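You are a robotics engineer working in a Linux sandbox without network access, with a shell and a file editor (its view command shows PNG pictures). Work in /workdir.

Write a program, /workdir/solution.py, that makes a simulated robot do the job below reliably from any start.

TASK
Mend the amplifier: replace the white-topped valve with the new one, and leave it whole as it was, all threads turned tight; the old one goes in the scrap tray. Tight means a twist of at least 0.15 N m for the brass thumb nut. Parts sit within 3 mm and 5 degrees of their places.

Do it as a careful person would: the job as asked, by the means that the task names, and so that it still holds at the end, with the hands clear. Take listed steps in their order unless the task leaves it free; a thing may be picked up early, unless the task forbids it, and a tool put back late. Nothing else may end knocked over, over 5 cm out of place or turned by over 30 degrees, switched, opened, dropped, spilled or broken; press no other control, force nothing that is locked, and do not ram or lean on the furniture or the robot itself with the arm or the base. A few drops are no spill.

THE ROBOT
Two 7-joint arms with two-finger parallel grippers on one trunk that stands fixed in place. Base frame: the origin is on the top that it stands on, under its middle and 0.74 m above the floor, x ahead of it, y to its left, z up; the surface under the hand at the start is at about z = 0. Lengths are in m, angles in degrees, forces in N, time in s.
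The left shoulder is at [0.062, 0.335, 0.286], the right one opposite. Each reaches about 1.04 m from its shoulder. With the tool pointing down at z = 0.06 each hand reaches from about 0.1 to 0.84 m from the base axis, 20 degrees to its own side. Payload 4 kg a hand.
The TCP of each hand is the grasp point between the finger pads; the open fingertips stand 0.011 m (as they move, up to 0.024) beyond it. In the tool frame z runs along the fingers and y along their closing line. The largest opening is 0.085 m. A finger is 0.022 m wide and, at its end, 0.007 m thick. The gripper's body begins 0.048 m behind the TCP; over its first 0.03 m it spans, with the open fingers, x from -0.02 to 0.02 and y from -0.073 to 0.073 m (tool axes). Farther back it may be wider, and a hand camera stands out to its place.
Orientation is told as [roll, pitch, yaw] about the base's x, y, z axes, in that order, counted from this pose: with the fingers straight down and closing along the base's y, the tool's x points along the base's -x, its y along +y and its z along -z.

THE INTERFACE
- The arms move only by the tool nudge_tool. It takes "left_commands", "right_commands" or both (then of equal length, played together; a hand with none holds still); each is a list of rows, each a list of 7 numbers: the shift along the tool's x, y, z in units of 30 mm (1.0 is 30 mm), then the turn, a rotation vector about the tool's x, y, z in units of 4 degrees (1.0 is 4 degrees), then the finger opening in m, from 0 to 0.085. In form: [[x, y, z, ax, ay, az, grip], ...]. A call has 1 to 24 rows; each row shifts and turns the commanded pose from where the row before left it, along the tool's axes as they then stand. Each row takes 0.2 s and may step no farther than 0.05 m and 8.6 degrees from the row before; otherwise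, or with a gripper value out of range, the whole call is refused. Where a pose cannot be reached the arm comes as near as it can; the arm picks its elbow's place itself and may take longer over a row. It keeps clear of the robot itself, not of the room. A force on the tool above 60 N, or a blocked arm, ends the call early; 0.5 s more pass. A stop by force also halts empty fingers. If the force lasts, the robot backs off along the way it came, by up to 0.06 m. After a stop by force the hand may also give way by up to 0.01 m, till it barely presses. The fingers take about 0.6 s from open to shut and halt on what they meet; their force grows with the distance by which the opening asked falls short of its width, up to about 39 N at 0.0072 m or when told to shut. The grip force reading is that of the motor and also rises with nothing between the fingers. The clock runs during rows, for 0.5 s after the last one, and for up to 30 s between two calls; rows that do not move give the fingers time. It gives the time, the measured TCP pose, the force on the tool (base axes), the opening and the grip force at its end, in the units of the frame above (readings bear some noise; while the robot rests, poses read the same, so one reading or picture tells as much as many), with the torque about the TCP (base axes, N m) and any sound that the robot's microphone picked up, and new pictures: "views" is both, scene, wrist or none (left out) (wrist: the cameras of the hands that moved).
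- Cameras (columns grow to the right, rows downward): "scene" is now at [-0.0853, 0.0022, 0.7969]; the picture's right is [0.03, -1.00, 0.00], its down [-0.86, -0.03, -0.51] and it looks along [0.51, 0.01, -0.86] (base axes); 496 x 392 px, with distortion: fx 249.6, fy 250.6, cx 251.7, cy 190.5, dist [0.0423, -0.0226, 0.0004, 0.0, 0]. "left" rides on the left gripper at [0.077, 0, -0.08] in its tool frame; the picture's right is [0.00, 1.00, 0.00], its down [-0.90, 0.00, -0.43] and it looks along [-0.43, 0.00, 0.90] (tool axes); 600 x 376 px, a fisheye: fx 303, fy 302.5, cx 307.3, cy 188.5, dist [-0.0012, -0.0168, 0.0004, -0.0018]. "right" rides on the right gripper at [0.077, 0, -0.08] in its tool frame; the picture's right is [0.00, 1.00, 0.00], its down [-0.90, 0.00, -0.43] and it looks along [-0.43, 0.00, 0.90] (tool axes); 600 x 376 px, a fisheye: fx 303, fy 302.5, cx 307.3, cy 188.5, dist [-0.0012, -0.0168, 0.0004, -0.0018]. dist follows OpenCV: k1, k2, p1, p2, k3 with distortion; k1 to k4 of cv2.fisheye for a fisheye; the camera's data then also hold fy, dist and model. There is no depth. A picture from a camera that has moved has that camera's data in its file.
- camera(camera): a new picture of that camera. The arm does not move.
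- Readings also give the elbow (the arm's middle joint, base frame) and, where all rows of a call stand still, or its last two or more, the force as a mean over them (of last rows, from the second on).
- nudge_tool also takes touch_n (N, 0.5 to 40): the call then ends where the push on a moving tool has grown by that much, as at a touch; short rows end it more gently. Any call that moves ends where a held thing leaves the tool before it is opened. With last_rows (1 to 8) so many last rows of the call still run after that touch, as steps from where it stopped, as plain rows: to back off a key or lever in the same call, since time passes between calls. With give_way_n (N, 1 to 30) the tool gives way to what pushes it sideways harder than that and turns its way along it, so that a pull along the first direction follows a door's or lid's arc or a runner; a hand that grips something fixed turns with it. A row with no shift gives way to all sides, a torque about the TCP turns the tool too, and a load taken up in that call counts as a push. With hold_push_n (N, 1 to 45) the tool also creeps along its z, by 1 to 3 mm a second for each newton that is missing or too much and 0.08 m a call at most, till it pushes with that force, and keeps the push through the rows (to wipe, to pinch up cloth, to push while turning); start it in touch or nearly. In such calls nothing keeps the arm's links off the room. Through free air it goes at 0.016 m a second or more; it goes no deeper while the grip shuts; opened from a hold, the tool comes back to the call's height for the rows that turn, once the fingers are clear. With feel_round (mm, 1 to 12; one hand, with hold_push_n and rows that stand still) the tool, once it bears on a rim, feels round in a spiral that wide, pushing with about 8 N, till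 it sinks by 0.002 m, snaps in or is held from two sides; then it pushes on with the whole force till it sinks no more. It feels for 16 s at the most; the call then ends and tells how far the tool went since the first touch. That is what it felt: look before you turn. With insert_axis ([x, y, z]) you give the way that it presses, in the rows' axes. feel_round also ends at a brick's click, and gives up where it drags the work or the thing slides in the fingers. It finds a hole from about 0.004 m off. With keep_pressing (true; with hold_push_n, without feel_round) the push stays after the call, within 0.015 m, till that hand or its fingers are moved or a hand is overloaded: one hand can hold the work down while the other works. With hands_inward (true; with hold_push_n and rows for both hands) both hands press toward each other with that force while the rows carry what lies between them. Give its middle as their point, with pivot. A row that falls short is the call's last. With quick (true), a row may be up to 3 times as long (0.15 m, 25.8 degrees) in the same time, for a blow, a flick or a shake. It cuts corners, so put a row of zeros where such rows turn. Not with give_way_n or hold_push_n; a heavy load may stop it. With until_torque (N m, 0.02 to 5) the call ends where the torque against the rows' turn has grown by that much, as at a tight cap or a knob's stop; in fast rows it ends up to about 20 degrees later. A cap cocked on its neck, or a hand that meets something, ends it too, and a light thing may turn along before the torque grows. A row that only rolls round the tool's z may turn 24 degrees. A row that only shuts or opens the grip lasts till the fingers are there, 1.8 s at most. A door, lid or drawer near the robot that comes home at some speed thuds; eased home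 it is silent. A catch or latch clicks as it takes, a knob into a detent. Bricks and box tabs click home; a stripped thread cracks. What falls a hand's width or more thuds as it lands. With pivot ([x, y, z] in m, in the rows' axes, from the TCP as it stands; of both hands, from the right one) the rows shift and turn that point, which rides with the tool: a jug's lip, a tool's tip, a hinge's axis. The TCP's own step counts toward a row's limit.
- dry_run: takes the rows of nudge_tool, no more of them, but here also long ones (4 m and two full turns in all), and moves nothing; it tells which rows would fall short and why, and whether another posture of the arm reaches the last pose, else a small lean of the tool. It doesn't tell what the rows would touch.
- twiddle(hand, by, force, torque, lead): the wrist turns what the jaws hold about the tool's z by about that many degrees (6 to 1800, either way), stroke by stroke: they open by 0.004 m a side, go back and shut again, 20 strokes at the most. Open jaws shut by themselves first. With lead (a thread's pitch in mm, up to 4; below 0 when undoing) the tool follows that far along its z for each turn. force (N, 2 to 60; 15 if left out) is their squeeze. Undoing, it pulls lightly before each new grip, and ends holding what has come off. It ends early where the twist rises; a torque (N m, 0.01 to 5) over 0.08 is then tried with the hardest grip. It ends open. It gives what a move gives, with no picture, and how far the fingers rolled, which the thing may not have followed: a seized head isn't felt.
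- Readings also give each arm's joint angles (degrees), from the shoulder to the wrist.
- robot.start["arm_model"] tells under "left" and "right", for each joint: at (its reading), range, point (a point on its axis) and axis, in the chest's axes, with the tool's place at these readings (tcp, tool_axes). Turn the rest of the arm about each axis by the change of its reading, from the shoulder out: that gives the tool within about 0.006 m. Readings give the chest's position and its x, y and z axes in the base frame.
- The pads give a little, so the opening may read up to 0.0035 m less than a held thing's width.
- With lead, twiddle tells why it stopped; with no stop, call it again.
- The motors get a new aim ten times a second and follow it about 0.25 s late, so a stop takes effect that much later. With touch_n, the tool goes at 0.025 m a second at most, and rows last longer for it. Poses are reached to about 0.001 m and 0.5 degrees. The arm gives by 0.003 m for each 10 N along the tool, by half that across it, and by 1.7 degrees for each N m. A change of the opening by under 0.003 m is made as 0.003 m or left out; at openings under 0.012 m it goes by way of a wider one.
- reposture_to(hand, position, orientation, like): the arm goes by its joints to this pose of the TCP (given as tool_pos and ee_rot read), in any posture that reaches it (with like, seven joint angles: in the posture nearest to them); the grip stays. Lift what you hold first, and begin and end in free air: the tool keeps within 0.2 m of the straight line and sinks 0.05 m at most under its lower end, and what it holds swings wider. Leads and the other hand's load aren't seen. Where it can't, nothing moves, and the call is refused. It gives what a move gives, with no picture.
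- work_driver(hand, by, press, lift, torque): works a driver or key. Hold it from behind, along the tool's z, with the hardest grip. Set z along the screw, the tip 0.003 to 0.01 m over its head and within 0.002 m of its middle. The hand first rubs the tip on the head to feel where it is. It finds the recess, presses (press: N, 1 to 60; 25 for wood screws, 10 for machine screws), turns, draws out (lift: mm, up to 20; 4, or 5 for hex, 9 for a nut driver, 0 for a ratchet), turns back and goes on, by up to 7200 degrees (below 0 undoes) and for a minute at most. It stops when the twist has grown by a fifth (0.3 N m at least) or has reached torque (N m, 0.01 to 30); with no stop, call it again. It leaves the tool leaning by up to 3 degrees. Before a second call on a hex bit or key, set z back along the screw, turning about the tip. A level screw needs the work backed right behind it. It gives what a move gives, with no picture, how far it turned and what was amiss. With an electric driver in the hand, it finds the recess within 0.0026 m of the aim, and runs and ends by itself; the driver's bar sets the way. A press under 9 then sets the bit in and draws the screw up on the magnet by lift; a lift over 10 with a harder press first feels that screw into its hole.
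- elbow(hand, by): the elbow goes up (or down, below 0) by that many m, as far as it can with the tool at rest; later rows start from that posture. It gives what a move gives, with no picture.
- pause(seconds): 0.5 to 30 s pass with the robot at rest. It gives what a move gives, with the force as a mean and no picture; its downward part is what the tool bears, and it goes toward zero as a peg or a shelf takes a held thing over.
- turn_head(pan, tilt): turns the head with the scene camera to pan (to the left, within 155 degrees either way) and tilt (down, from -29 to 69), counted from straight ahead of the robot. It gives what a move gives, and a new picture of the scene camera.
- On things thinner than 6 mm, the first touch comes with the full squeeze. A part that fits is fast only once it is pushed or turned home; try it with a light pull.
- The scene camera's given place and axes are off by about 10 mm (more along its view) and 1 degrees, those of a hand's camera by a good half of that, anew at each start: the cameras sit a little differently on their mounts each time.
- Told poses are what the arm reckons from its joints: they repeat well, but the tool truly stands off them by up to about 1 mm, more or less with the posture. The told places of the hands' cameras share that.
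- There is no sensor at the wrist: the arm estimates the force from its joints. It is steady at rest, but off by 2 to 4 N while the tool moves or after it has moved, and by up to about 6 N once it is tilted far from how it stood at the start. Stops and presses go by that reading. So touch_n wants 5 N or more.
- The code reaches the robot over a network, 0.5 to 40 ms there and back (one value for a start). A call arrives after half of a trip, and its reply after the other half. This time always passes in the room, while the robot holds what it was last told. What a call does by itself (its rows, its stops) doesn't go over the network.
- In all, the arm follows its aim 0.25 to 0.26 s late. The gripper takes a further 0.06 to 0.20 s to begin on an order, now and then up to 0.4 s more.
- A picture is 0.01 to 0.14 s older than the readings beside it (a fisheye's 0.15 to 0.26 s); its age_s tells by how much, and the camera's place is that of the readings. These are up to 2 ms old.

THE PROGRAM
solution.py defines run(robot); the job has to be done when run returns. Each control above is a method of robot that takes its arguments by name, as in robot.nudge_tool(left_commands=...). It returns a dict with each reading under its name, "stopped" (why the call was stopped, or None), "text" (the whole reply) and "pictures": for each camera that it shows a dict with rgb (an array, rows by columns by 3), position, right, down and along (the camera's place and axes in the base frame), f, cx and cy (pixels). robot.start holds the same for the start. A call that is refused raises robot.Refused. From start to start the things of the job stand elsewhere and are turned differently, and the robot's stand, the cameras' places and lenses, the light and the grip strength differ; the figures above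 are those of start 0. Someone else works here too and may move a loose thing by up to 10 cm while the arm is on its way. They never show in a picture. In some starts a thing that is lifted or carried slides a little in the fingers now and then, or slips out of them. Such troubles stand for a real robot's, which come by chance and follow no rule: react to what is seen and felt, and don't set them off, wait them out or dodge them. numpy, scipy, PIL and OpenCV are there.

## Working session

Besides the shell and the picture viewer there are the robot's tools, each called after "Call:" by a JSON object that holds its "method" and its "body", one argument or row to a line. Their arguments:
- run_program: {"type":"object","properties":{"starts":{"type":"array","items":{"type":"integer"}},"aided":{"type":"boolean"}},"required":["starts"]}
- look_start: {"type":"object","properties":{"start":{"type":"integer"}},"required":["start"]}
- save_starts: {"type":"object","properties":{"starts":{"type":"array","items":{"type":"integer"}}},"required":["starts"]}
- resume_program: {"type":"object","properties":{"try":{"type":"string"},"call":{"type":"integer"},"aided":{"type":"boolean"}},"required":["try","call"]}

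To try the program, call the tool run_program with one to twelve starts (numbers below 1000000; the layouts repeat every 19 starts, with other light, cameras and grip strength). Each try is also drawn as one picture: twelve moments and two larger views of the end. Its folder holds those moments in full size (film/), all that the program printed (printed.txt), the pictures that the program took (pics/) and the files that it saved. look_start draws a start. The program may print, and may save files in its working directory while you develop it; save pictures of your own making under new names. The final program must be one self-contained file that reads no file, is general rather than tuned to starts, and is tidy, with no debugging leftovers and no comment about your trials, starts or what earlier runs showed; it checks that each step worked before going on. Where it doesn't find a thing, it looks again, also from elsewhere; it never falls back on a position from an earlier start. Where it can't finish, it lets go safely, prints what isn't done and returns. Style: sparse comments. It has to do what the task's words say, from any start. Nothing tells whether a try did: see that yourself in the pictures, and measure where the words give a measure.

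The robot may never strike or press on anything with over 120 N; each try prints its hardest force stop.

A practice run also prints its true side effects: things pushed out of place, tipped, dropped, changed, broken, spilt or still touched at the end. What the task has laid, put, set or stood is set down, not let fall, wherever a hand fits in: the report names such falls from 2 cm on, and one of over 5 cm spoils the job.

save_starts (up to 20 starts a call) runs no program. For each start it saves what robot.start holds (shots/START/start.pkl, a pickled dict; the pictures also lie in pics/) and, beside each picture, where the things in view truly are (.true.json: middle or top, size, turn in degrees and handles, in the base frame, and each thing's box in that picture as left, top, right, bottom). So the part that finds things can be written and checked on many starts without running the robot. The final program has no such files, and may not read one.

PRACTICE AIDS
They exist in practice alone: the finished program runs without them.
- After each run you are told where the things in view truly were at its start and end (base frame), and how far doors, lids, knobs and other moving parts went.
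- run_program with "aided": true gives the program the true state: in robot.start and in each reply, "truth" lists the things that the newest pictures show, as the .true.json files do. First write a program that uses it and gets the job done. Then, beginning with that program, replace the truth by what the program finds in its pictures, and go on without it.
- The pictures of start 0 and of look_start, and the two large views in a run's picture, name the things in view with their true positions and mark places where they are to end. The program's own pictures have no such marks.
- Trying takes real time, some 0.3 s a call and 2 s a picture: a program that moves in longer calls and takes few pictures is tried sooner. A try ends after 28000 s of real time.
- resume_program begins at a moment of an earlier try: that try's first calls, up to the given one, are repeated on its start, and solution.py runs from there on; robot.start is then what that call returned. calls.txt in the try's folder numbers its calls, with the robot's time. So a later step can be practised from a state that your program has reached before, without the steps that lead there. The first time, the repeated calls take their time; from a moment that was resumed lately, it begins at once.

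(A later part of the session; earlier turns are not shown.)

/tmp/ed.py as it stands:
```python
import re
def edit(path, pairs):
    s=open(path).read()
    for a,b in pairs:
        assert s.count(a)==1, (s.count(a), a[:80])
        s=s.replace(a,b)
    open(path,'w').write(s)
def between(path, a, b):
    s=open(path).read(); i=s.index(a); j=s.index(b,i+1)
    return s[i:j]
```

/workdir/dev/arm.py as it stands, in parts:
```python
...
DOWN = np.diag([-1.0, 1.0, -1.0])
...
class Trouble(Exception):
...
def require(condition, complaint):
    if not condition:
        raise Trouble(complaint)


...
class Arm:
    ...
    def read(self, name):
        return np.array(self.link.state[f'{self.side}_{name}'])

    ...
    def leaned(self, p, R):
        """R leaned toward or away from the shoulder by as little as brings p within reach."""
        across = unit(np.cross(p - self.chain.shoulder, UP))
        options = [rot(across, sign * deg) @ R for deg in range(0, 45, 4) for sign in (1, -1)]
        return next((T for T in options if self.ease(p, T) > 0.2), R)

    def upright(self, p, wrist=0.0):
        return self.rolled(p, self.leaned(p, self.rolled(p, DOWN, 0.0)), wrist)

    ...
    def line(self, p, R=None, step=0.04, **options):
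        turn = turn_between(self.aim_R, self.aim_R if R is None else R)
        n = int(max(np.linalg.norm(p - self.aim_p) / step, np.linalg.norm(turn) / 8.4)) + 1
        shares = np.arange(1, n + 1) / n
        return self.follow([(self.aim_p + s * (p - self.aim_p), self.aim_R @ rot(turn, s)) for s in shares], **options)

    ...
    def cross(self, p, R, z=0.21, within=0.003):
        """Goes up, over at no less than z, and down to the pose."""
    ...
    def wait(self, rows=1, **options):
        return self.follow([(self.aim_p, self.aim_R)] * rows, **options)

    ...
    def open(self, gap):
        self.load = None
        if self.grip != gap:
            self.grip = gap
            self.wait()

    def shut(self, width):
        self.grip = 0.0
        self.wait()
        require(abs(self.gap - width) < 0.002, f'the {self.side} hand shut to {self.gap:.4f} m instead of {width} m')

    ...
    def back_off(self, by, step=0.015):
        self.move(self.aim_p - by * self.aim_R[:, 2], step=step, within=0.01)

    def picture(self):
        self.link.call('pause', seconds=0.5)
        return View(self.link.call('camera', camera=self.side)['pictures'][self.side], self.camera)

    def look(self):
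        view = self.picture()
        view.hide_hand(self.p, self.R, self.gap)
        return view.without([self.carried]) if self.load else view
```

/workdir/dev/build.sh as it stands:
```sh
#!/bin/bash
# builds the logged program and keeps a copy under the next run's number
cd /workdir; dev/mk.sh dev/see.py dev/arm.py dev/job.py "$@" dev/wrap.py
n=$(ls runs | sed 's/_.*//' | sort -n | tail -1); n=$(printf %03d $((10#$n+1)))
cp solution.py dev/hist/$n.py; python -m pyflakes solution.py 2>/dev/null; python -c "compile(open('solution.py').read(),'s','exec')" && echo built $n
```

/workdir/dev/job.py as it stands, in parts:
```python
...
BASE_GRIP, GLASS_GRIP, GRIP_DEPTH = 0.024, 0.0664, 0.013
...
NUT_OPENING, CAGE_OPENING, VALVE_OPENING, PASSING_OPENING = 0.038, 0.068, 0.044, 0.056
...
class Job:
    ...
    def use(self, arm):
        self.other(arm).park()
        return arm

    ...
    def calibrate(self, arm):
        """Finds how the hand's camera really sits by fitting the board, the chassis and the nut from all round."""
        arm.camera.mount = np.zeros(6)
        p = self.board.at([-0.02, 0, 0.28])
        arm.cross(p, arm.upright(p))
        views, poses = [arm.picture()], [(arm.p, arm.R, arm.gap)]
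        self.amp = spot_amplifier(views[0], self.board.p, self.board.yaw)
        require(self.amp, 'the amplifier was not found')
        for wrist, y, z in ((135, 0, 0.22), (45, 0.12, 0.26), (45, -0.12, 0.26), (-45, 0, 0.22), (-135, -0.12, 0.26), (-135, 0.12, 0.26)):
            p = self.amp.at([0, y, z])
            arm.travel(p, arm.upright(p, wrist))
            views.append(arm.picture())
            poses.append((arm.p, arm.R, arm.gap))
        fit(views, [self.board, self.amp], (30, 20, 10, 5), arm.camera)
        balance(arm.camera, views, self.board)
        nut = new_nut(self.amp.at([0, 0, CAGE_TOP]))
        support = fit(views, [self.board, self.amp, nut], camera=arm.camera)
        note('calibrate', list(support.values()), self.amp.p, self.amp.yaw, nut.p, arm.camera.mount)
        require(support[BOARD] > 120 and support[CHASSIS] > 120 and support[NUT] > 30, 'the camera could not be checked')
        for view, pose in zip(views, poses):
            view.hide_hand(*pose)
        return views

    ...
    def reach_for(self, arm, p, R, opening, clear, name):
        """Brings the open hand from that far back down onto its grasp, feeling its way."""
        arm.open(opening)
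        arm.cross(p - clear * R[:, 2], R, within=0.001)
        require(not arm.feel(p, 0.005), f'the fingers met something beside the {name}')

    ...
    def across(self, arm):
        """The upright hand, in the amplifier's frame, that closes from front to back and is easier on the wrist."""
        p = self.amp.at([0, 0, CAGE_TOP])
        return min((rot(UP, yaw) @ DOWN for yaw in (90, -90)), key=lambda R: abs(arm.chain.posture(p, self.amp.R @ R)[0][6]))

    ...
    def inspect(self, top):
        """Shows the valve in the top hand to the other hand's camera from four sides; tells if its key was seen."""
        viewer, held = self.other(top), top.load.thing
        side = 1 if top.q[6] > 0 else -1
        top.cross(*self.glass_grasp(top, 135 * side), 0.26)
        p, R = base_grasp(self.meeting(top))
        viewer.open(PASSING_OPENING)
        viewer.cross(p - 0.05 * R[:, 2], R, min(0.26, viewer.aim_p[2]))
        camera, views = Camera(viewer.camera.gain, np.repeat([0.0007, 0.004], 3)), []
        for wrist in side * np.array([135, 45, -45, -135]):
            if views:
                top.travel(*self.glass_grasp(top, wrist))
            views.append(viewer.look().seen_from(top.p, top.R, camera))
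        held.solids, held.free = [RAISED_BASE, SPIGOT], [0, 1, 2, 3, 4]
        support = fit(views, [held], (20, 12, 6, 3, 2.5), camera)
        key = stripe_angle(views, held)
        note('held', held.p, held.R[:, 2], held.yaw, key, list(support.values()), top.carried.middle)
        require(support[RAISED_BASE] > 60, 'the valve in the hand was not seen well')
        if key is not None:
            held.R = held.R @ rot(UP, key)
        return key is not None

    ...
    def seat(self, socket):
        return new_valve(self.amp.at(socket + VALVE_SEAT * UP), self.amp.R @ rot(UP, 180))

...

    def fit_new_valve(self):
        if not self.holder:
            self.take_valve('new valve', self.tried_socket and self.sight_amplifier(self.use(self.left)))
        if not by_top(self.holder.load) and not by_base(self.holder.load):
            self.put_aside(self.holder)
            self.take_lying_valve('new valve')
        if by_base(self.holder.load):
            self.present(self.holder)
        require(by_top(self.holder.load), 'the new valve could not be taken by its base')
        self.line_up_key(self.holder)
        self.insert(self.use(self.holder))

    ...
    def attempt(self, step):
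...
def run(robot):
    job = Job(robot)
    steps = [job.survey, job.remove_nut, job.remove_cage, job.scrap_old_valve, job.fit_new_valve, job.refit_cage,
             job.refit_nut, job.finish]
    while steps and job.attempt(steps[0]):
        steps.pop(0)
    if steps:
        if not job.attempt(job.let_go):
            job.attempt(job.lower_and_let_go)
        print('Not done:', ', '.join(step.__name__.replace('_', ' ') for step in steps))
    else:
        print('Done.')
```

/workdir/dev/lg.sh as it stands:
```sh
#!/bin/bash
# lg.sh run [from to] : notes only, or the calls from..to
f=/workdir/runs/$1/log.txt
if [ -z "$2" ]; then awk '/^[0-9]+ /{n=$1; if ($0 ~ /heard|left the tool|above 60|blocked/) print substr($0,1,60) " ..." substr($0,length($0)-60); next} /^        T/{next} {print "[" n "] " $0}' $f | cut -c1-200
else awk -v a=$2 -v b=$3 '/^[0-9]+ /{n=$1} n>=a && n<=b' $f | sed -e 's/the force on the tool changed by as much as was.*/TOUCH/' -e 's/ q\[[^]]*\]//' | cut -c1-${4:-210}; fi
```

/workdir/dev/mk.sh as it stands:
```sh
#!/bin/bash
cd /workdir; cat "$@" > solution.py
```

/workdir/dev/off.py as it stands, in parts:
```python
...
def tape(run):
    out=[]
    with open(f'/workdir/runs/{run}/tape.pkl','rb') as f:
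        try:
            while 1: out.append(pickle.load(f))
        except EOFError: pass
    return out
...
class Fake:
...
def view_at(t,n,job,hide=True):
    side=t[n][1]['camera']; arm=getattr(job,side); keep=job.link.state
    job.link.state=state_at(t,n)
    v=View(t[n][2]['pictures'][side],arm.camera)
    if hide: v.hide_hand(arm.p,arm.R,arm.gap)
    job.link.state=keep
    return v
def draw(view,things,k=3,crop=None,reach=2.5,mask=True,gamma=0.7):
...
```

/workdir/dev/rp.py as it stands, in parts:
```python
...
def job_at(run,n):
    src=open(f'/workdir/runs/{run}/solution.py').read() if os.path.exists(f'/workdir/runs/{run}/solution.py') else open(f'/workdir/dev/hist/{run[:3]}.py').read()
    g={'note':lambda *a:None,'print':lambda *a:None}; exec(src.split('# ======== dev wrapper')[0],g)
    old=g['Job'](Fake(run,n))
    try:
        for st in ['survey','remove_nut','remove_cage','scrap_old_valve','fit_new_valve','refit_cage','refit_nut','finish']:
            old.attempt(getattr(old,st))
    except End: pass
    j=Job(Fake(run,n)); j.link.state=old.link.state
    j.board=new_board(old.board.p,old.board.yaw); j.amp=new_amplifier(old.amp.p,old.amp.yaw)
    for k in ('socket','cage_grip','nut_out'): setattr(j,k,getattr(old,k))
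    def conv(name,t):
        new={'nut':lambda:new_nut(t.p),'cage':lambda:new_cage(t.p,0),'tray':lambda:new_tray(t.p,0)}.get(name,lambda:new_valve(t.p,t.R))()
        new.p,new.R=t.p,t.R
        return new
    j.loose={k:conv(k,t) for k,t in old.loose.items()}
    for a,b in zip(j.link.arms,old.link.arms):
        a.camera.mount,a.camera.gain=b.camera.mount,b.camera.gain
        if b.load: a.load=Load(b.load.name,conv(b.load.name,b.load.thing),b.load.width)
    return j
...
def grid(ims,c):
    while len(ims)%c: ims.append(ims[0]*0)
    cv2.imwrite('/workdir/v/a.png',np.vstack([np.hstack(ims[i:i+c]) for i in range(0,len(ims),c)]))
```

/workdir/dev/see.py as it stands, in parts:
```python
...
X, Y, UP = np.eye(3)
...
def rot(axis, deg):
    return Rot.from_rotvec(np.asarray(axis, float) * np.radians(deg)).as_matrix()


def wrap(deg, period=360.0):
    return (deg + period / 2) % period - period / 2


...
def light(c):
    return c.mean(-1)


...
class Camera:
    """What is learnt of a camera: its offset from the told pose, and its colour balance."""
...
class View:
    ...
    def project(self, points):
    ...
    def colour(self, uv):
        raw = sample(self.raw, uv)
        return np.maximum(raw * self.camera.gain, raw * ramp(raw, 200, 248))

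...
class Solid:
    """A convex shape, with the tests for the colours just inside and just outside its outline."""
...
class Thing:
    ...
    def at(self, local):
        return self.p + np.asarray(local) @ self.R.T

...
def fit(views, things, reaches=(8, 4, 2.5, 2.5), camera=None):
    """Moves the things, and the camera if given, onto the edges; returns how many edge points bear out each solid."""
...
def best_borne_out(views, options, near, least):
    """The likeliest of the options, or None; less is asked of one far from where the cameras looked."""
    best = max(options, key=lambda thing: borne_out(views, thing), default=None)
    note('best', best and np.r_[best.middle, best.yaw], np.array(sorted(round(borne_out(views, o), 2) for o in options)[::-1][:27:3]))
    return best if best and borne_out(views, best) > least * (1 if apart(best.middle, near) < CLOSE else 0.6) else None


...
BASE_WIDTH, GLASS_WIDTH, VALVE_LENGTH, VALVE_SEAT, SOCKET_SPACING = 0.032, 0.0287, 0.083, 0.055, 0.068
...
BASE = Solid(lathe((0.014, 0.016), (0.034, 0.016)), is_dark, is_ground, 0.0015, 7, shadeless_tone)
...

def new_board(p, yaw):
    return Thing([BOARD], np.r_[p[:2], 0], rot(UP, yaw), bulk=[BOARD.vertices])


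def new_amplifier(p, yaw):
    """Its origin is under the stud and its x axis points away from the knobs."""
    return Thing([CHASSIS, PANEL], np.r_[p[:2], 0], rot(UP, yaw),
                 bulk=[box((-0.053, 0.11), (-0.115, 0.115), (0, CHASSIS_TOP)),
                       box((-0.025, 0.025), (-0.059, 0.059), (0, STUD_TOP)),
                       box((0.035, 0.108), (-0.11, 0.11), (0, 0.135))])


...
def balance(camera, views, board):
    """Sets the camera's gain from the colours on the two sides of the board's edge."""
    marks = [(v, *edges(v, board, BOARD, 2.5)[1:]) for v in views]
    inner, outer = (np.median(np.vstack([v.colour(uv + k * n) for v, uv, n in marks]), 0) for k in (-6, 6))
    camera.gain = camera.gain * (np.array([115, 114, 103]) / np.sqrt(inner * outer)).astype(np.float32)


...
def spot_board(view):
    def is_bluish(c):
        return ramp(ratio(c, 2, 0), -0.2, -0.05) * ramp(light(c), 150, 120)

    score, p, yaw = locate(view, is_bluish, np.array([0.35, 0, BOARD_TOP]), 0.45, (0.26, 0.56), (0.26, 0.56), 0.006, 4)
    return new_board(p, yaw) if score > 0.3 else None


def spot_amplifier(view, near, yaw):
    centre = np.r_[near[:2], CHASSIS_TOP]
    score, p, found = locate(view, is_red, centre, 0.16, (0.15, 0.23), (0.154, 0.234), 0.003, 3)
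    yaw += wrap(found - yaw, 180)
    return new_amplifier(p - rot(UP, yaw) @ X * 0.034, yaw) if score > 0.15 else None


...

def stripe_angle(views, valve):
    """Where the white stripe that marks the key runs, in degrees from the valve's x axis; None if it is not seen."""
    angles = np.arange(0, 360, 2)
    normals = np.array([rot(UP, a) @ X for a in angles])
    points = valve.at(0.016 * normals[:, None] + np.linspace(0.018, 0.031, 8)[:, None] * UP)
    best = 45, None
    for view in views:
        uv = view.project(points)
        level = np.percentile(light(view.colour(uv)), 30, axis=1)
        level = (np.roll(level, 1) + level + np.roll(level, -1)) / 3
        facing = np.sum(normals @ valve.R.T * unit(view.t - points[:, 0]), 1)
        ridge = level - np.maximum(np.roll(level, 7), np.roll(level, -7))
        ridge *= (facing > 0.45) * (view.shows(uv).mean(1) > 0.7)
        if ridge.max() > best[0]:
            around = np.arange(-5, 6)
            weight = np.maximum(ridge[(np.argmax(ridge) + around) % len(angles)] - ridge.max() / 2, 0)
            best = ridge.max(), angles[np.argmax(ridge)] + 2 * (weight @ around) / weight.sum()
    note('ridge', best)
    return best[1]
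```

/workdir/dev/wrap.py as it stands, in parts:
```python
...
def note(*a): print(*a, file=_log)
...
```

```bash
cd /workdir && dev/lg.sh 024_start16 274 296 200 | grep -v "picture"; cat > dev/e15.py <<'E'

REPLAY = ('/workdir/runs/024_start16/tape.pkl', 0)
def experiment(robot):
    job = Job(robot); arm = job.right
    job.amp = new_amplifier(np.array([0.271, 0.040, 0]), 0); arm.grip = arm.gap
    valve = job.seat(-0.034 * Y)
    def shots():
        for x, z, tilt in ((-0.05, 0.2, 0), (-0.06, 0.17, 0), (-0.03, 0.2, 12)):
            p = valve.p * [1, 1, 0] + [x, 0, z]
            arm.cross(p, rot(Y, -tilt) @ DOWN, 0.2, within=0.01); arm.picture()
    shots()
    R = job.across(arm)
    job.reach_for(arm, valve.at([0, 0, GLASS_GRIP]), R, VALVE_OPENING, 0.07, 'v')
    arm.shut(GLASS_WIDTH); arm.picture()
    for k in range(3):
        arm.line(arm.aim_p, rot(UP, -3) @ arm.aim_R); r = job.link.state; note(arm.read('wrist_torque'), arm.read('ee_rot')); arm.picture()
    arm.open(VALVE_OPENING); arm.back_off(0.07)
    shots()
E
sed -i '/^REPLAY/d' dev/e15.py; dev/build.sh dev/e15.py
```

```text
274 510.5 fit_new_valve.insert.cross.travel R8  [272.1,4.7,236.8] [0.7,0.4,-90.2] F[0.4,0.0,0.4] g28.5 
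        T valve [272,5,208] -82.0 1
275 514.8 fit_new_valve.insert.feel R19 {'touch_n': 7} [273.3,5.9,147.7] [0.7,0.3,-90.1] F[0.1,-0.1,-0.1] g28.5 
        T valve [274,6,119] -81.0 1
276 515.5 fit_new_valve.insert.arrive R1  [271.3,5.5,146.3] [0.7,0.3,-90.1] F[0.1,-0.1,-0.4] g28.5 
        T valve [272,5,118] -81.0 1
277 516.3 fit_new_valve.insert.arrive R1  [272.6,5.8,147.5] [0.7,0.4,-90.1] F[-0.1,0.2,-0.1] g28.5 
        T valve [273,6,119] -81.0 1
278 517.0 fit_new_valve.insert.arrive R1  [271.9,4.6,146.1] [0.7,0.3,-90.1] F[0.5,-0.5,0.5] g28.5 
        T valve [272,4,118] -81.0 1
279 521.1 fit_new_valve.insert.feel R20 {'touch_n': 6} [271.2,5.4,126.6] [0.2,0.7,-90.0] F[0.0,1.6,0.4] g28.5 stopped in row 18 (right hand): TOUCH
        T valve [271,6,98] -81.0 1
280 522.3 fit_new_valve.insert.feel R6 {'touch_n': 6} [271.4,5.8,126.5] [0.1,0.3,-89.9] F[0.3,1.0,-0.4] g28.5 stopped in row 3 (right hand): TOUCH
281 524.8 fit_new_valve.insert.wait R10 {'hold_push_n': 25} [271.1,6.2,125.1] [0.2,0.6,-89.9] F[-3.7,-4.5,25.3] g28.5 heard: snap
        T valve [271,6,97] -81.0 0
282 526.3 fit_new_valve.insert.open.wait R1  [271.2,6.1,125.1] [0.2,0.6,-89.9] F[0.3,-0.2,-0.9] g44.0 
283 527.9 fit_new_valve.insert.back_off.move R5  [271.1,4.6,183.8] [0.5,0.4,-89.9] F[-0.7,-0.3,0.4] g44.0 
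284 528.6 insert.back_off.move.arrive R1  [271.3,6.0,195.3] [0.3,0.8,-89.8] F[-0.1,0.6,0.6] g44.0 
285 529.7 use.park.rise.move R3  [271.3,4.7,259.8] [0.3,0.8,-89.9] F[0.4,0.1,0.2] g44.0 
286 531.2 refit_cage.use.park.swing R {'like': '[50,-3,0,108,0,75,30]'} [239.9,-113.6,315.3] [0.1,0.0,-100.2] F[0.1,-0.4,1.0] g44.0 
287 534.5 refit_cage.use.park.swing R {'like': '[20,-28,0,48,0,105,30]'} [212.5,-272.9,775.7] [35.4,45.1,-114.9] F[0.1,3.5,-1.1] g44.0 
288 538.2 sight_amplifier.look_round.cross.swing L {'like': '[50,-3,0,108,0,75,-86]'} [239.8,113.5,315.1] [0.2,0.0,-143.8] F[-1.2,1.3,0.6] g56.0 
289 539.6 sight_amplifier.look_round.cross.travel L4  [271.9,39.7,209.2] [-0.2,0.0,-144.3] F[-0.1,2.9,1.1] g56.0 
292 545.9 sight_amplifier.look_round.cross.travel L24  [272.1,40.0,210.1] [-0.1,0.0,35.3] F[-1.7,0.3,0.6] g56.0 
best [0.3001 0.0414 0.0325 0.2027] [0.36 0.36 0.36 0.36 0.36 0.36]
amp [0.2716 0.0413 0.    ] 0.20129545709799282 [0.49 0.24]
cage gaps 0.6250138778204375
295 549.9 search.look_round.cross.travel L6  [379.4,241.6,210.5] [0.0,-0.1,73.7] F[-1.6,-0.6,-0.4] g56.0 
built 025
```

Call:
{"method": "resume_program", "body": {
  "try": "runs/024_start16",
  "call": 284,
  "aided": true
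}}

```text
start 16: the program ran to its end; ended at 567 s after 42 calls; force stops 0; side effects: none; picture: runs/025_start16/film.png
truly, at the start (base frame, m): black valve cage middle [0.271, 0.04, 0.105], turned -90.0 degrees; valve middle [0.271, 0.074, 0.097], turned -90.0 degrees; valve middle [0.253, -0.228, 0.024], turned 56.0 degrees; brass thumb nut middle [0.271, 0.04, 0.152], turned -90.0 degrees; white-topped valve middle [0.271, 0.006, 0.097], turned -90.0 degrees; scrap tray top [0.235, 0.245, 0.013], turned -90.0 degrees; valve amplifier middle [0.299, 0.04, 0.084], turned -90.0 degrees; amplifier leaflet middle [0.551, 0.06, 0.133], turned -89.0 degrees; blue parts board middle [0.295, 0.04, 0.013], turned -90.0 degrees; scrap tray middle [0.235, 0.245, 0.021], turned -90.0 degrees
truly, at the end (base frame, m): black valve cage middle [0.379, 0.24, 0.049], turned -90.0 degrees; valve middle [0.271, 0.074, 0.097], turned -90.0 degrees; valve middle [0.271, 0.006, 0.097], turned -89.0 degrees; brass thumb nut middle [0.347, -0.15, 0.016], turned 0.0 degrees; white-topped valve middle [0.236, 0.242, 0.028], turned 16.0 degrees; scrap tray top [0.235, 0.245, 0.013], turned -90.0 degrees; valve amplifier middle [0.299, 0.04, 0.084], turned -90.0 degrees; blue parts board middle [0.295, 0.04, 0.013], turned -90.0 degrees; scrap tray middle [0.235, 0.245, 0.021], turned -90.0 degrees; amplifier leaflet middle [0.551, 0.06, 0.133], turned -89.0 degrees
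```

```bash
cd /workdir && dev/lg.sh 025_start16 0 100 170 | grep -v "picture" ; cat > /tmp/a.py <<'E'
exec(open('/workdir/dev/rp.py').read())
t=tape('025_start16'); ns=[n for n in range(1,len(t)) if t[n][0]=='camera']
grid([(255*(t[n][2]['pictures']['right']['rgb'][...,::-1]/255)**0.7).astype(np.uint8) for n in ns[:3]+ns[-3:]],2)
E
python /tmp/a.py
```

```text
        T black valve cage [379,240,49] -90.0 0
        T good [271,74,97] -90.0 0
        T valve [271,6,97] -81.0 0
        T brass thumb nut [347,-150,16] 0.0 0
        T white-topped valve [236,242,28] 16.0 93
        T valve amplifier [299,40,84] -90.0 0
        T blue parts board [295,40,13] -90.0 0
        T scrap tray [235,245,21] -90.0 0
1 529.3 shots.cross.rise.move R1  [271.0,5.2,199.5] [0.2,0.8,-89.9] F[-0.2,0.0,0.6] g44.0 
2 532.3 experiment.shots.cross.travel R12  [220.9,5.5,200.0] [-0.4,0.1,-0.3] F[-0.8,-0.7,0.2] g44.0 
5 534.1 experiment.shots.cross.travel R1  [211.1,6.0,199.5] [-0.3,0.1,-0.3] F[-0.5,0.8,0.0] g44.0 
6 534.8 experiment.shots.cross.travel R1  [210.3,6.2,168.8] [-0.4,0.2,-0.3] F[-0.8,0.8,0.8] g44.0 
9 536.8 shots.cross.rise.move R2  [210.6,5.7,199.9] [-0.2,0.1,-0.4] F[-0.4,-0.8,-0.2] g44.0 
10 537.7 experiment.shots.cross.travel R2  [240.7,6.3,200.0] [-0.3,-11.8,0.0] F[-0.1,0.8,-0.1] g44.0 
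13 539.5 reach_for.cross.rise.move R1  [240.3,5.8,209.2] [-0.3,-11.9,-0.1] F[0.4,1.3,0.1] g44.0 
14 542.4 experiment.reach_for.cross.travel R12  [271.1,6.1,209.5] [-0.2,-0.3,-90.2] F[-0.6,-0.8,0.1] g44.0 
15 543.1 experiment.reach_for.cross.travel R1  [270.6,6.3,191.0] [-0.3,-0.3,-90.4] F[-0.3,0.2,1.5] g44.0 
16 546.6 experiment.reach_for.feel R15 {'touch_n': 7} [270.2,5.8,120.3] [-0.2,-0.3,-90.3] F[0.2,-1.8,-0.2] g44.0 
17 548.2 experiment.shut.wait R1  [271.0,5.6,120.1] [-0.1,-0.2,-90.4] F[3.0,-0.9,0.0] g28.5 
20 550.0 experiment R1  [271.0,5.6,120.1] [-0.1,-0.2,-92.8] F[3.4,-0.5,0.0] g28.5 
        T valve [271,6,97] -83.0 0
[0.41 0.3  0.29] [ -0.1  -0.2 -92.8]
        T valve [271,6,97] -84.0 0
23 551.8 experiment R1  [270.9,5.6,120.1] [-0.1,-0.1,-95.6] F[4.1,-0.5,0.9] g28.5 
        T valve [271,6,97] -86.0 0
[0.23 0.42 0.34] [ -0.1  -0.1 -95.6]
26 553.5 experiment R1  [270.9,5.6,120.1] [-0.2,-0.1,-99.0] F[1.0,-0.5,0.8] g28.5 
        T valve [271,6,97] -89.0 0
[0.38 0.33 0.21] [ -0.2  -0.1 -99. ]
29 555.5 experiment.open.wait R1  [270.9,5.6,120.0] [-0.2,-0.1,-99.1] F[0.4,-0.9,0.5] g44.0 
30 557.0 experiment.back_off.move R5  [270.7,5.5,190.9] [-0.1,-0.1,-99.1] F[-0.1,0.3,0.2] g44.0 
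31 557.7 shots.cross.rise.move R1  [270.9,5.8,199.6] [-0.2,-0.1,-99.1] F[-0.4,0.0,-0.2] g44.0 
32 560.8 experiment.shots.cross.travel R13  [220.5,5.7,198.7] [-0.2,0.4,-0.1] F[-0.6,0.4,0.2] g44.0 
35 562.6 experiment.shots.cross.travel R1  [210.3,5.9,199.0] [-0.2,0.4,-0.2] F[2.2,0.6,0.1] g44.0 
36 563.3 experiment.shots.cross.travel R1  [210.9,6.4,169.0] [-0.3,0.5,-0.3] F[0.5,0.2,0.6] g44.0 
39 565.3 shots.cross.rise.move R2  [210.7,5.5,199.2] [-0.1,0.4,-0.2] F[-0.6,0.2,0.8] g44.0 
40 566.2 experiment.shots.cross.travel R2  [240.6,6.2,199.3] [-0.3,-11.5,0.1] F[-0.4,0.6,-1.1] g44.0 
cpu 0.768657366
```

View /workdir/v/a.png

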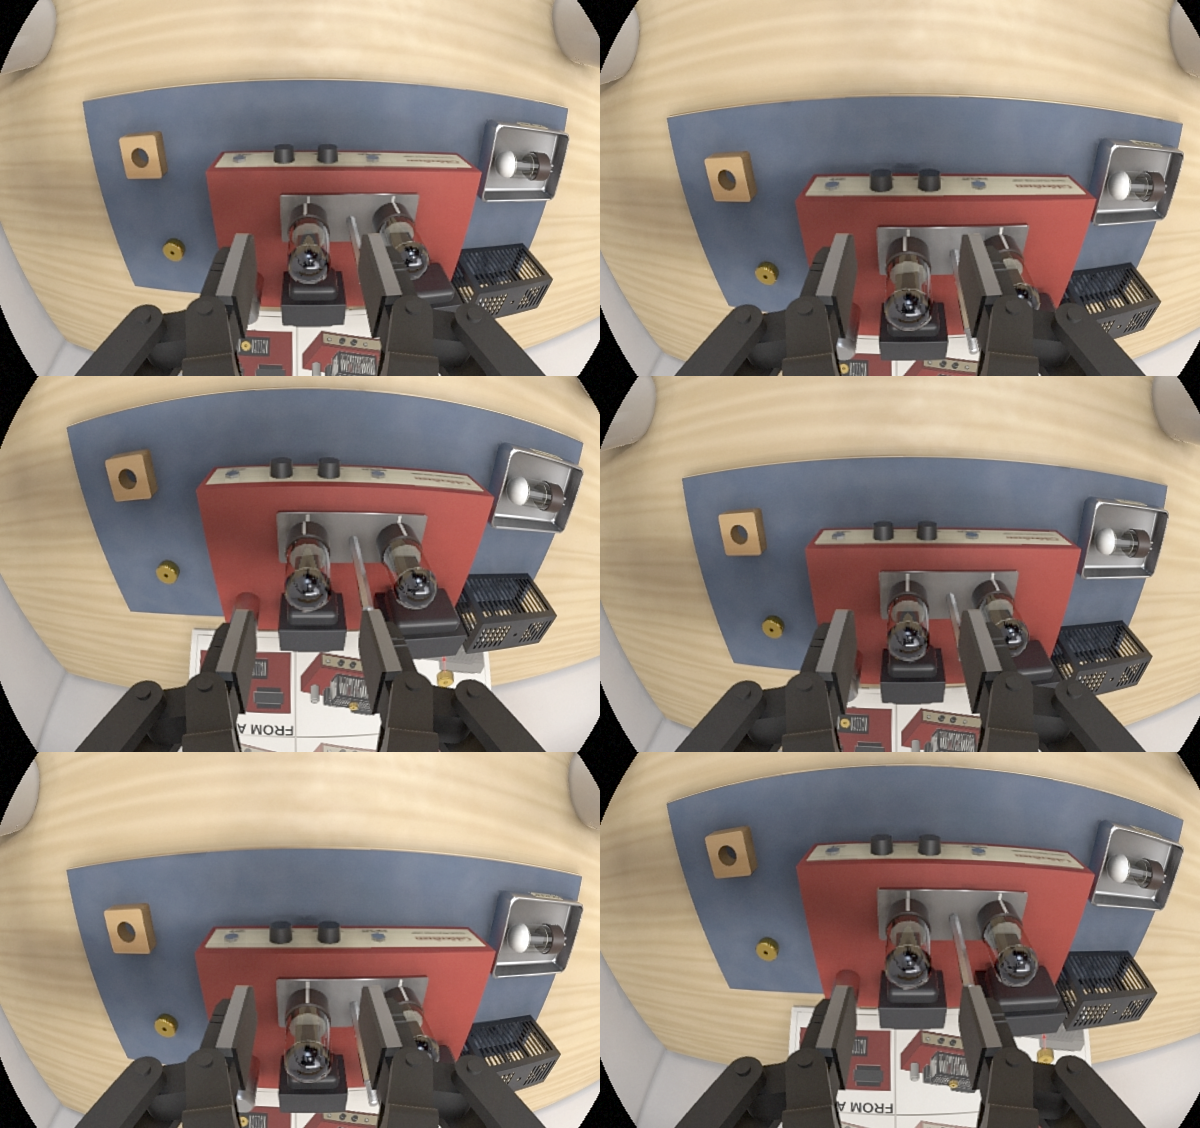

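```bash
cd /workdir && cat > /tmp/a.py <<'E'
exec(open('/workdir/dev/rp.py').read())
note=lambda *a:None
j=job_at('024_start16',280)
t=tape('025_start16'); ns=[n for n in range(1,len(t)) if t[n][0]=='camera']; ims=[]
SEATED=Solid(BASE.vertices,is_dark,is_anything,0.001,12)
for n in ns[:3]+ns[-3:]:
    v=view_at(t,n,j); valve=j.seat(j.socket); a0=stripe_angle([v],valve)
    valve.solids,valve.free=[SEATED],[0,1]; p0=valve.p
    s=fit([v],[valve],(4,2.5,2.5)); a=stripe_angle([v],valve)
    print(n,a0,a,(valve.p-p0)*1000,s.values())
    ims.append(draw(v,[valve],6,(valve.at([0,0,0.025]),33),gamma=0.6))
grid(ims,3)
for run in ('024_start13','024_start14','024_start15'):
    t=tape(run); ns=[n for n in range(1,len(t)) if t[n][0]=='camera']
    cv2.imwrite(f'/workdir/v/{run}.png',t[ns[7]][2]['pictures']['left']['rgb'][...,::-1])
cv2.imwrite('/workdir/v/b.png',np.vstack([cv2.imread(f'/workdir/v/024_start{k}.png') for k in (14,15)]))
E
python /tmp/a.py
```

```text
4 8.652144053098205 6.387160317826369 [ 1.0332 -0.6711  0.    ] dict_values([61])
8 9.2249527481587 8.319792995379753 [ 1.9907 -0.2696  0.    ] dict_values([92])
12 9.721195537666016 7.479309753580475 [ 0.438  -0.5947  0.    ] dict_values([49])
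34 1.1261915109931677 -0.7417525577321987 [ 0.9818 -0.5037  0.    ] dict_values([69])
38 0.9954634511161982 0.4269003997082629 [ 1.7933 -0.1801  0.    ] dict_values([90])
42 1.0556472359472375 359.05939789118975 [ 0.1758 -0.5557  0.    ] dict_values([58])
```

View /workdir/v/a.png

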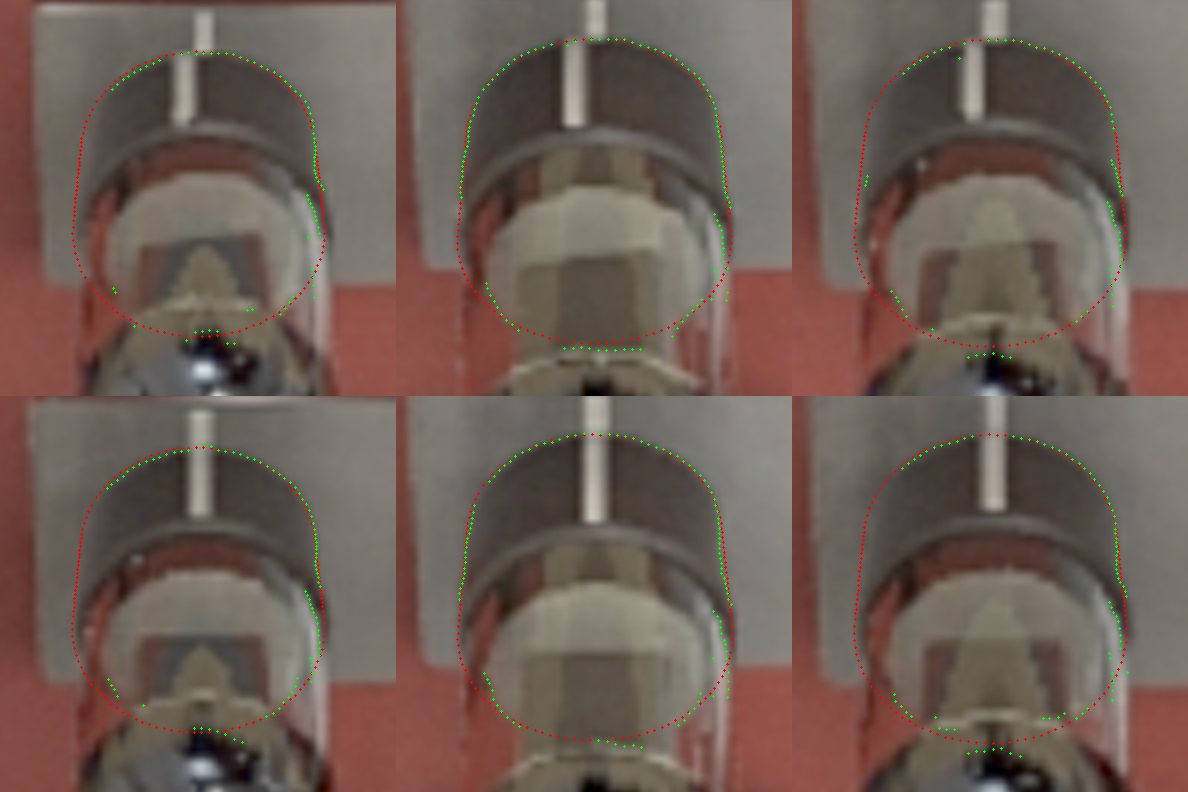

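View /workdir/v/b.png

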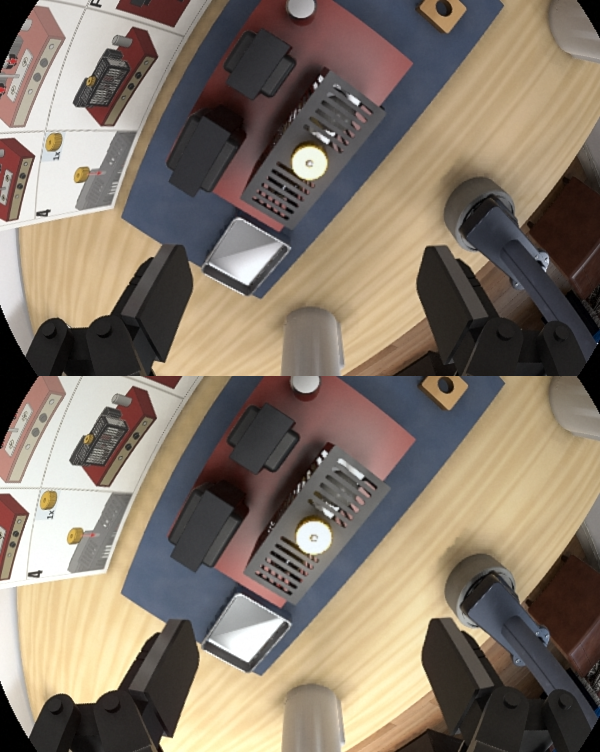

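```bash
cd /workdir && cat > /tmp/p.py <<'E'
exec(open('/tmp/ed.py').read())
S,A,J='dev/see.py','dev/arm.py','dev/job.py'
edit(S,[
(between(S,"def stripe_angle","    best = 45, None"),'''def line_angle(views, valve, profile):
    """Where round the valve a white line of that profile runs, in degrees from its x axis; None if it is not seen."""
    angles = np.arange(0, 360, 2)
    normals = np.array([rot(UP, a) @ X for a in angles])
    points = valve.at(normals[:, None] * profile[:, 1:] + profile[:, :1] * UP)
'''),
("    note('ridge', best)\n    return best[1]","    note('ridge', np.array(best))\n    return best[1]"),
("            best = ridge.max(), angles[np.argmax(ridge)] + 2 * (weight @ around) / weight.sum()","            best = ridge.max(), wrap(angles[np.argmax(ridge)] + 2 * (weight @ around) / weight.sum())"),
("\n\ndef new_board", "KEY_STRIPE, SOCKET_MARK = np.linspace((0.018, 0.016), (0.031, 0.016), 8), np.linspace((0.014, 0.0185), (0.014, 0.0215), 8)\n\n\ndef new_board"),
])
edit(J,[
("key = stripe_angle(views, held)","key = line_angle(views, held, KEY_STRIPE)"),
(between(J,"        arm.camera.mount = np.zeros(6)","        balance(arm.camera"),'''        arm.camera.mount = np.zeros(6)
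        centre, views, poses = self.amp or self.board, [], []
        for wrist, y, z in ((0, 0, 0.28), (135, 0, 0.22), (45, 0.12, 0.26), (45, -0.12, 0.26), (-45, 0, 0.22),
                            (-135, -0.12, 0.26), (-135, 0.12, 0.26)):
            p = centre.at([0 if self.amp else -0.02, y, z])
            arm.cross(p, arm.upright(p, wrist), within=0.02)
            views.append(arm.picture())
            poses.append((arm.p, arm.R, arm.gap))
        fit(views, [self.board], (30, 20, 10, 5), arm.camera)
        balance(arm.camera, views, self.board)
        guesses = [spot_amplifier(view, centre.p, centre.yaw) for view in views]
        options = [guess for guess in guesses + [self.amp] if guess]
        for option in options:
            fit(views, [option], (20, 12, 6, 3))
        self.amp = best_borne_out(views, options, centre.p, 0.15)
        require(self.amp, 'the amplifier was not found')
        fit(views, [self.board, self.amp], (10, 5), arm.camera)
'''),
("    def fit_new_valve(self):", '''    def key_error(self, arm):
        """By how much the seated valve's stripe misses the mark of its socket, as seen from the front."""
        valve = self.seat(self.socket)
        p = valve.at([0.06, 0, 0.17 - VALVE_SEAT])
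        arm.cross(p, arm.leaned(p, self.amp.R @ DOWN), 0.2, within=0.01)
        views = [arm.look()]
        stripe, mark = line_angle(views, valve, KEY_STRIPE), line_angle(views, valve, SOCKET_MARK)
        note('key error', stripe, mark)
        require(stripe is not None and abs(stripe) < 25, 'the stripe of the new valve is not at the front')
        return stripe - (1.25 * mark if mark is not None and abs(mark) < 10 else 0)

    def square_new_valve(self):
        """The socket leaves the key some play: the valve is turned within it till the marks are in line."""
        arm = self.use(self.right if self.left.parked else self.left)
        for _ in range(3):
            error = self.key_error(arm)
            if abs(error) < 2.5:
                return
            p, R = self.seat(self.socket).at([0, 0, GLASS_GRIP]), self.amp.R @ self.across(arm)
            self.reach_for(arm, p, rot(UP, error / 2) @ R, VALVE_OPENING, 0.05, 'new valve')
            arm.shut(GLASS_WIDTH)
            arm.line(p, rot(UP, -error / 2) @ R)
            arm.wait(6, hold_push_n=20)
            arm.open(VALVE_OPENING)
            arm.back_off(0.07)
        raise Trouble('the new valve does not stay in line with its mark')

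    def fit_new_valve(self):'''),
("job.fit_new_valve, job.refit_cage,\n             job.refit_nut, job.finish]","job.fit_new_valve, job.square_new_valve,\n             job.refit_cage, job.refit_nut, job.finish]"),
])
edit('dev/rp.py',[("'fit_new_valve','refit_cage'","'fit_new_valve','square_new_valve','refit_cage'"),("            old.attempt(getattr(old,st))","            if hasattr(old,st): old.attempt(getattr(old,st))")])
E
python /tmp/p.py; cat > /tmp/a.py <<'E'
exec(open('/workdir/dev/rp.py').read())
j=job_at('024_start16',280)
t=tape('025_start16'); ns=[n for n in range(1,len(t)) if t[n][0]=='camera']; ims=[]
note=print
for n in ns[:3]+ns[-3:]:
    v=view_at(t,n,j); valve=j.seat(j.socket); s,m=line_angle([v],valve,KEY_STRIPE),line_angle([v],valve,SOCKET_MARK); print('   ',s-1.25*m)
import time
for run in ('024_start13','024_start14','024_start15'):
    t=tape(run); ns=[n for n in range(1,len(t)) if t[n][0]=='camera']
    for k in (0,7):
        j=Job(Fake(run,0)); j.board=spot_board(View(t[0]['pictures']['scene'],Camera())); arm=getattr(j,t[ns[k]][1]['camera'])
        t0=time.time(); views=[view_at(t,n,j,False) for n in ns[k:k+7]]
        fit(views, [j.board], (30, 20, 10, 5), arm.camera); balance(arm.camera, views, j.board); print(arm.camera.mount)
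        options=[g for g in [spot_amplifier(view, j.board.p, j.board.yaw) for view in views] if g]
        print(np.array([o.p[:2] for o in options]).T)
        for o in options: fit(views,[o],(20,12,6,3))
        j.amp=best_borne_out(views,options,j.board.p,0.15); print(time.time()-t0)
E
python /tmp/a.py
```

```text
ridge [78.5454  8.6521]
ridge [45 None]Traceback (most recent call last):
  File "/tmp/a.py", line 6, in <module>
    v=view_at(t,n,j); valve=j.seat(j.socket); s,m=line_angle([v],valve,KEY_STRIPE),line_angle([v],valve,SOCKET_MARK); print('   ',s-1.25*m)
                                                                                                                                    ~~~~^~
TypeError: unsupported operand type(s) for *: 'float' and 'NoneType'
```

```bash
cd /workdir && cat > /tmp/b.py <<'E'
exec(open('/workdir/dev/rp.py').read())
j=job_at('024_start16',280)
t=tape('025_start16'); v=view_at(t,8,j); valve=j.seat(j.socket)
for r in np.arange(0.014,0.028,0.001):
    P=valve.at([[r,y,0.0115] for y in np.arange(-0.005,0.0051,0.001)]); print(round(r,3),np.round(light(v.colour(v.project(P)))).astype(int))
E
python /tmp/b.py
```

```text
0.014 [ 58  58  56  55 103 133  97  59  53  52  50]
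0.015 [ 58  58  56  54  98 124  91  58  53  53  52]
0.016 [ 60  59  57  54  97 123  91  58  53  53  52]
0.017 [ 60  59  58  55 101 128  94  60  55  54  53]
0.018 [ 62  61  60  58  91 114  86  60  58  56  55]
0.019 [68 67 66 65 76 89 79 73 74 77 78]
0.02 [59 58 59 58 60 66 68 70 74 81 82]
0.021 [26 25 25 25 25 26 27 28 27 29 28]
0.022 [29 29 30 30 29 29 29 28 27 26 28]
0.023 [43 43 43 43 43 42 41 41 41 40 41]
0.024 [48 48 49 47 48 46 46 46 46 46 45]
0.025 [48 48 49 47 47 47 46 46 46 45 45]
0.026 [49 50 49 48 45 46 47 46 47 47 46]
0.027 [49 50 50 48 46 48 48 47 47 48 47]
```

```bash
cd /workdir && cat > /tmp/p.py <<'E'
exec(open('/tmp/ed.py').read())
S,A,J='dev/see.py','dev/arm.py','dev/job.py'
edit(S,[("(0.014, 0.0185), (0.014, 0.0215)","(0.014, 0.0172), (0.014, 0.0205)"),
("def line_angle(views, valve, profile):","def line_angle(views, valve, profile, contrast):"),("    best = 45, None","    best = contrast, None"),
("(facing > 0.45)","(facing > 0.4)")])
edit(J,[("line_angle(views, held, KEY_STRIPE)","line_angle(views, held, KEY_STRIPE, 45)"),
("line_angle(views, valve, KEY_STRIPE), line_angle(views, valve, SOCKET_MARK)","line_angle(views, valve, KEY_STRIPE, 25), line_angle(views, valve, SOCKET_MARK, 25)"),
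("(1.25 * mark if","(1.18 * mark if")])
E
python /tmp/p.py; sed -i 's/KEY_STRIPE)/KEY_STRIPE,25)/; s/SOCKET_MARK)/SOCKET_MARK,25)/; s/1.25\*m/1.18*m/' /tmp/a.py; python /tmp/a.py
```

```text
ridge [78.5454  8.6521]
ridge [54.5666 -0.2233]
    8.915598502686358
ridge [78.9278  9.225 ]
ridge [50.2944  0.0588]
    9.155531861781201
ridge [80.4133  9.7212]
ridge [58.1375  0.5161]
    9.112202706033322
ridge [76.0894  1.1262]
ridge [59.1889  0.5864]
    0.43423195033277695
ridge [85.3335  0.9955]
ridge [62.8466  0.1946]
    0.765850649253199
ridge [81.8713  1.0556]
ridge [54.0483  0.0899]
    0.9495713450560868
[ 0.0023 -0.0015 -0.0016 -0.0014  0.0008 -0.0069]
[[ 0.2721  0.2691  0.2576  0.3037  0.2721  0.2691  0.3037]
 [-0.1116 -0.1116 -0.0853 -0.1472 -0.1116 -0.1206 -0.0866]]
best [ 0.299  -0.1114  0.0325  0.0379] [0.41 0.41 0.24]
4.796515226364136
[ 0.0019  0.0005 -0.0026 -0.0073 -0.0108 -0.0003]
[[ 0.2729  0.2699  0.2699  0.2699  0.2699  0.2625  0.2729]
 [-0.1746 -0.1086 -0.1086 -0.1296 -0.1086 -0.2151 -0.1086]]
best [ 0.2996 -0.1087  0.0325  0.0773] [0.38 0.38 0.12]
4.607442617416382
[ 0.0035  0.0021 -0.0312 -0.0077 -0.0014 -0.0045]
[[0.2696 0.2696 0.2696 0.2727 0.2696 0.2696 0.2757]
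 [0.039  0.039  0.048  0.0197 0.039  0.03   0.0402]]
best [0.2992 0.0393 0.0325 0.1644] [0.41 0.41 0.41]
4.932906150817871
[ 0.0019  0.0036  0.0092  0.0013  0.0008 -0.0052]
[[ 0.2697  0.2697  0.2697  0.2697  0.2697  0.2713  0.2727]
 [ 0.0403  0.0403  0.0403  0.0193  0.0403 -0.0812  0.0403]]
best [0.2992 0.0402 0.0325 0.015 ] [0.33 0.33 0.1 ]
4.736220836639404
[-0.0039 -0.0014 -0.0009  0.0029  0.0025  0.003 ]
[[ 0.2686  0.2686  0.2686  0.2716  0.2716  0.2717  0.3032]
 [ 0.0403  0.0403  0.0463 -0.0047  0.0403  0.027   0.0653]]
best [0.2983 0.0401 0.0325 0.0923] [0.33 0.32 0.32]
4.710206031799316
[-0.0006  0.0047  0.0086  0.0075  0.0022  0.0069]
[[ 0.2697  0.2697  0.2697  0.2697  0.2697  0.2683  0.2697]
 [ 0.0388  0.0388  0.0388  0.0178  0.0388 -0.0737  0.0388]]
best [ 0.2993  0.039   0.0325 -0.2044] [0.33 0.33 0.11]
4.759846210479736
```

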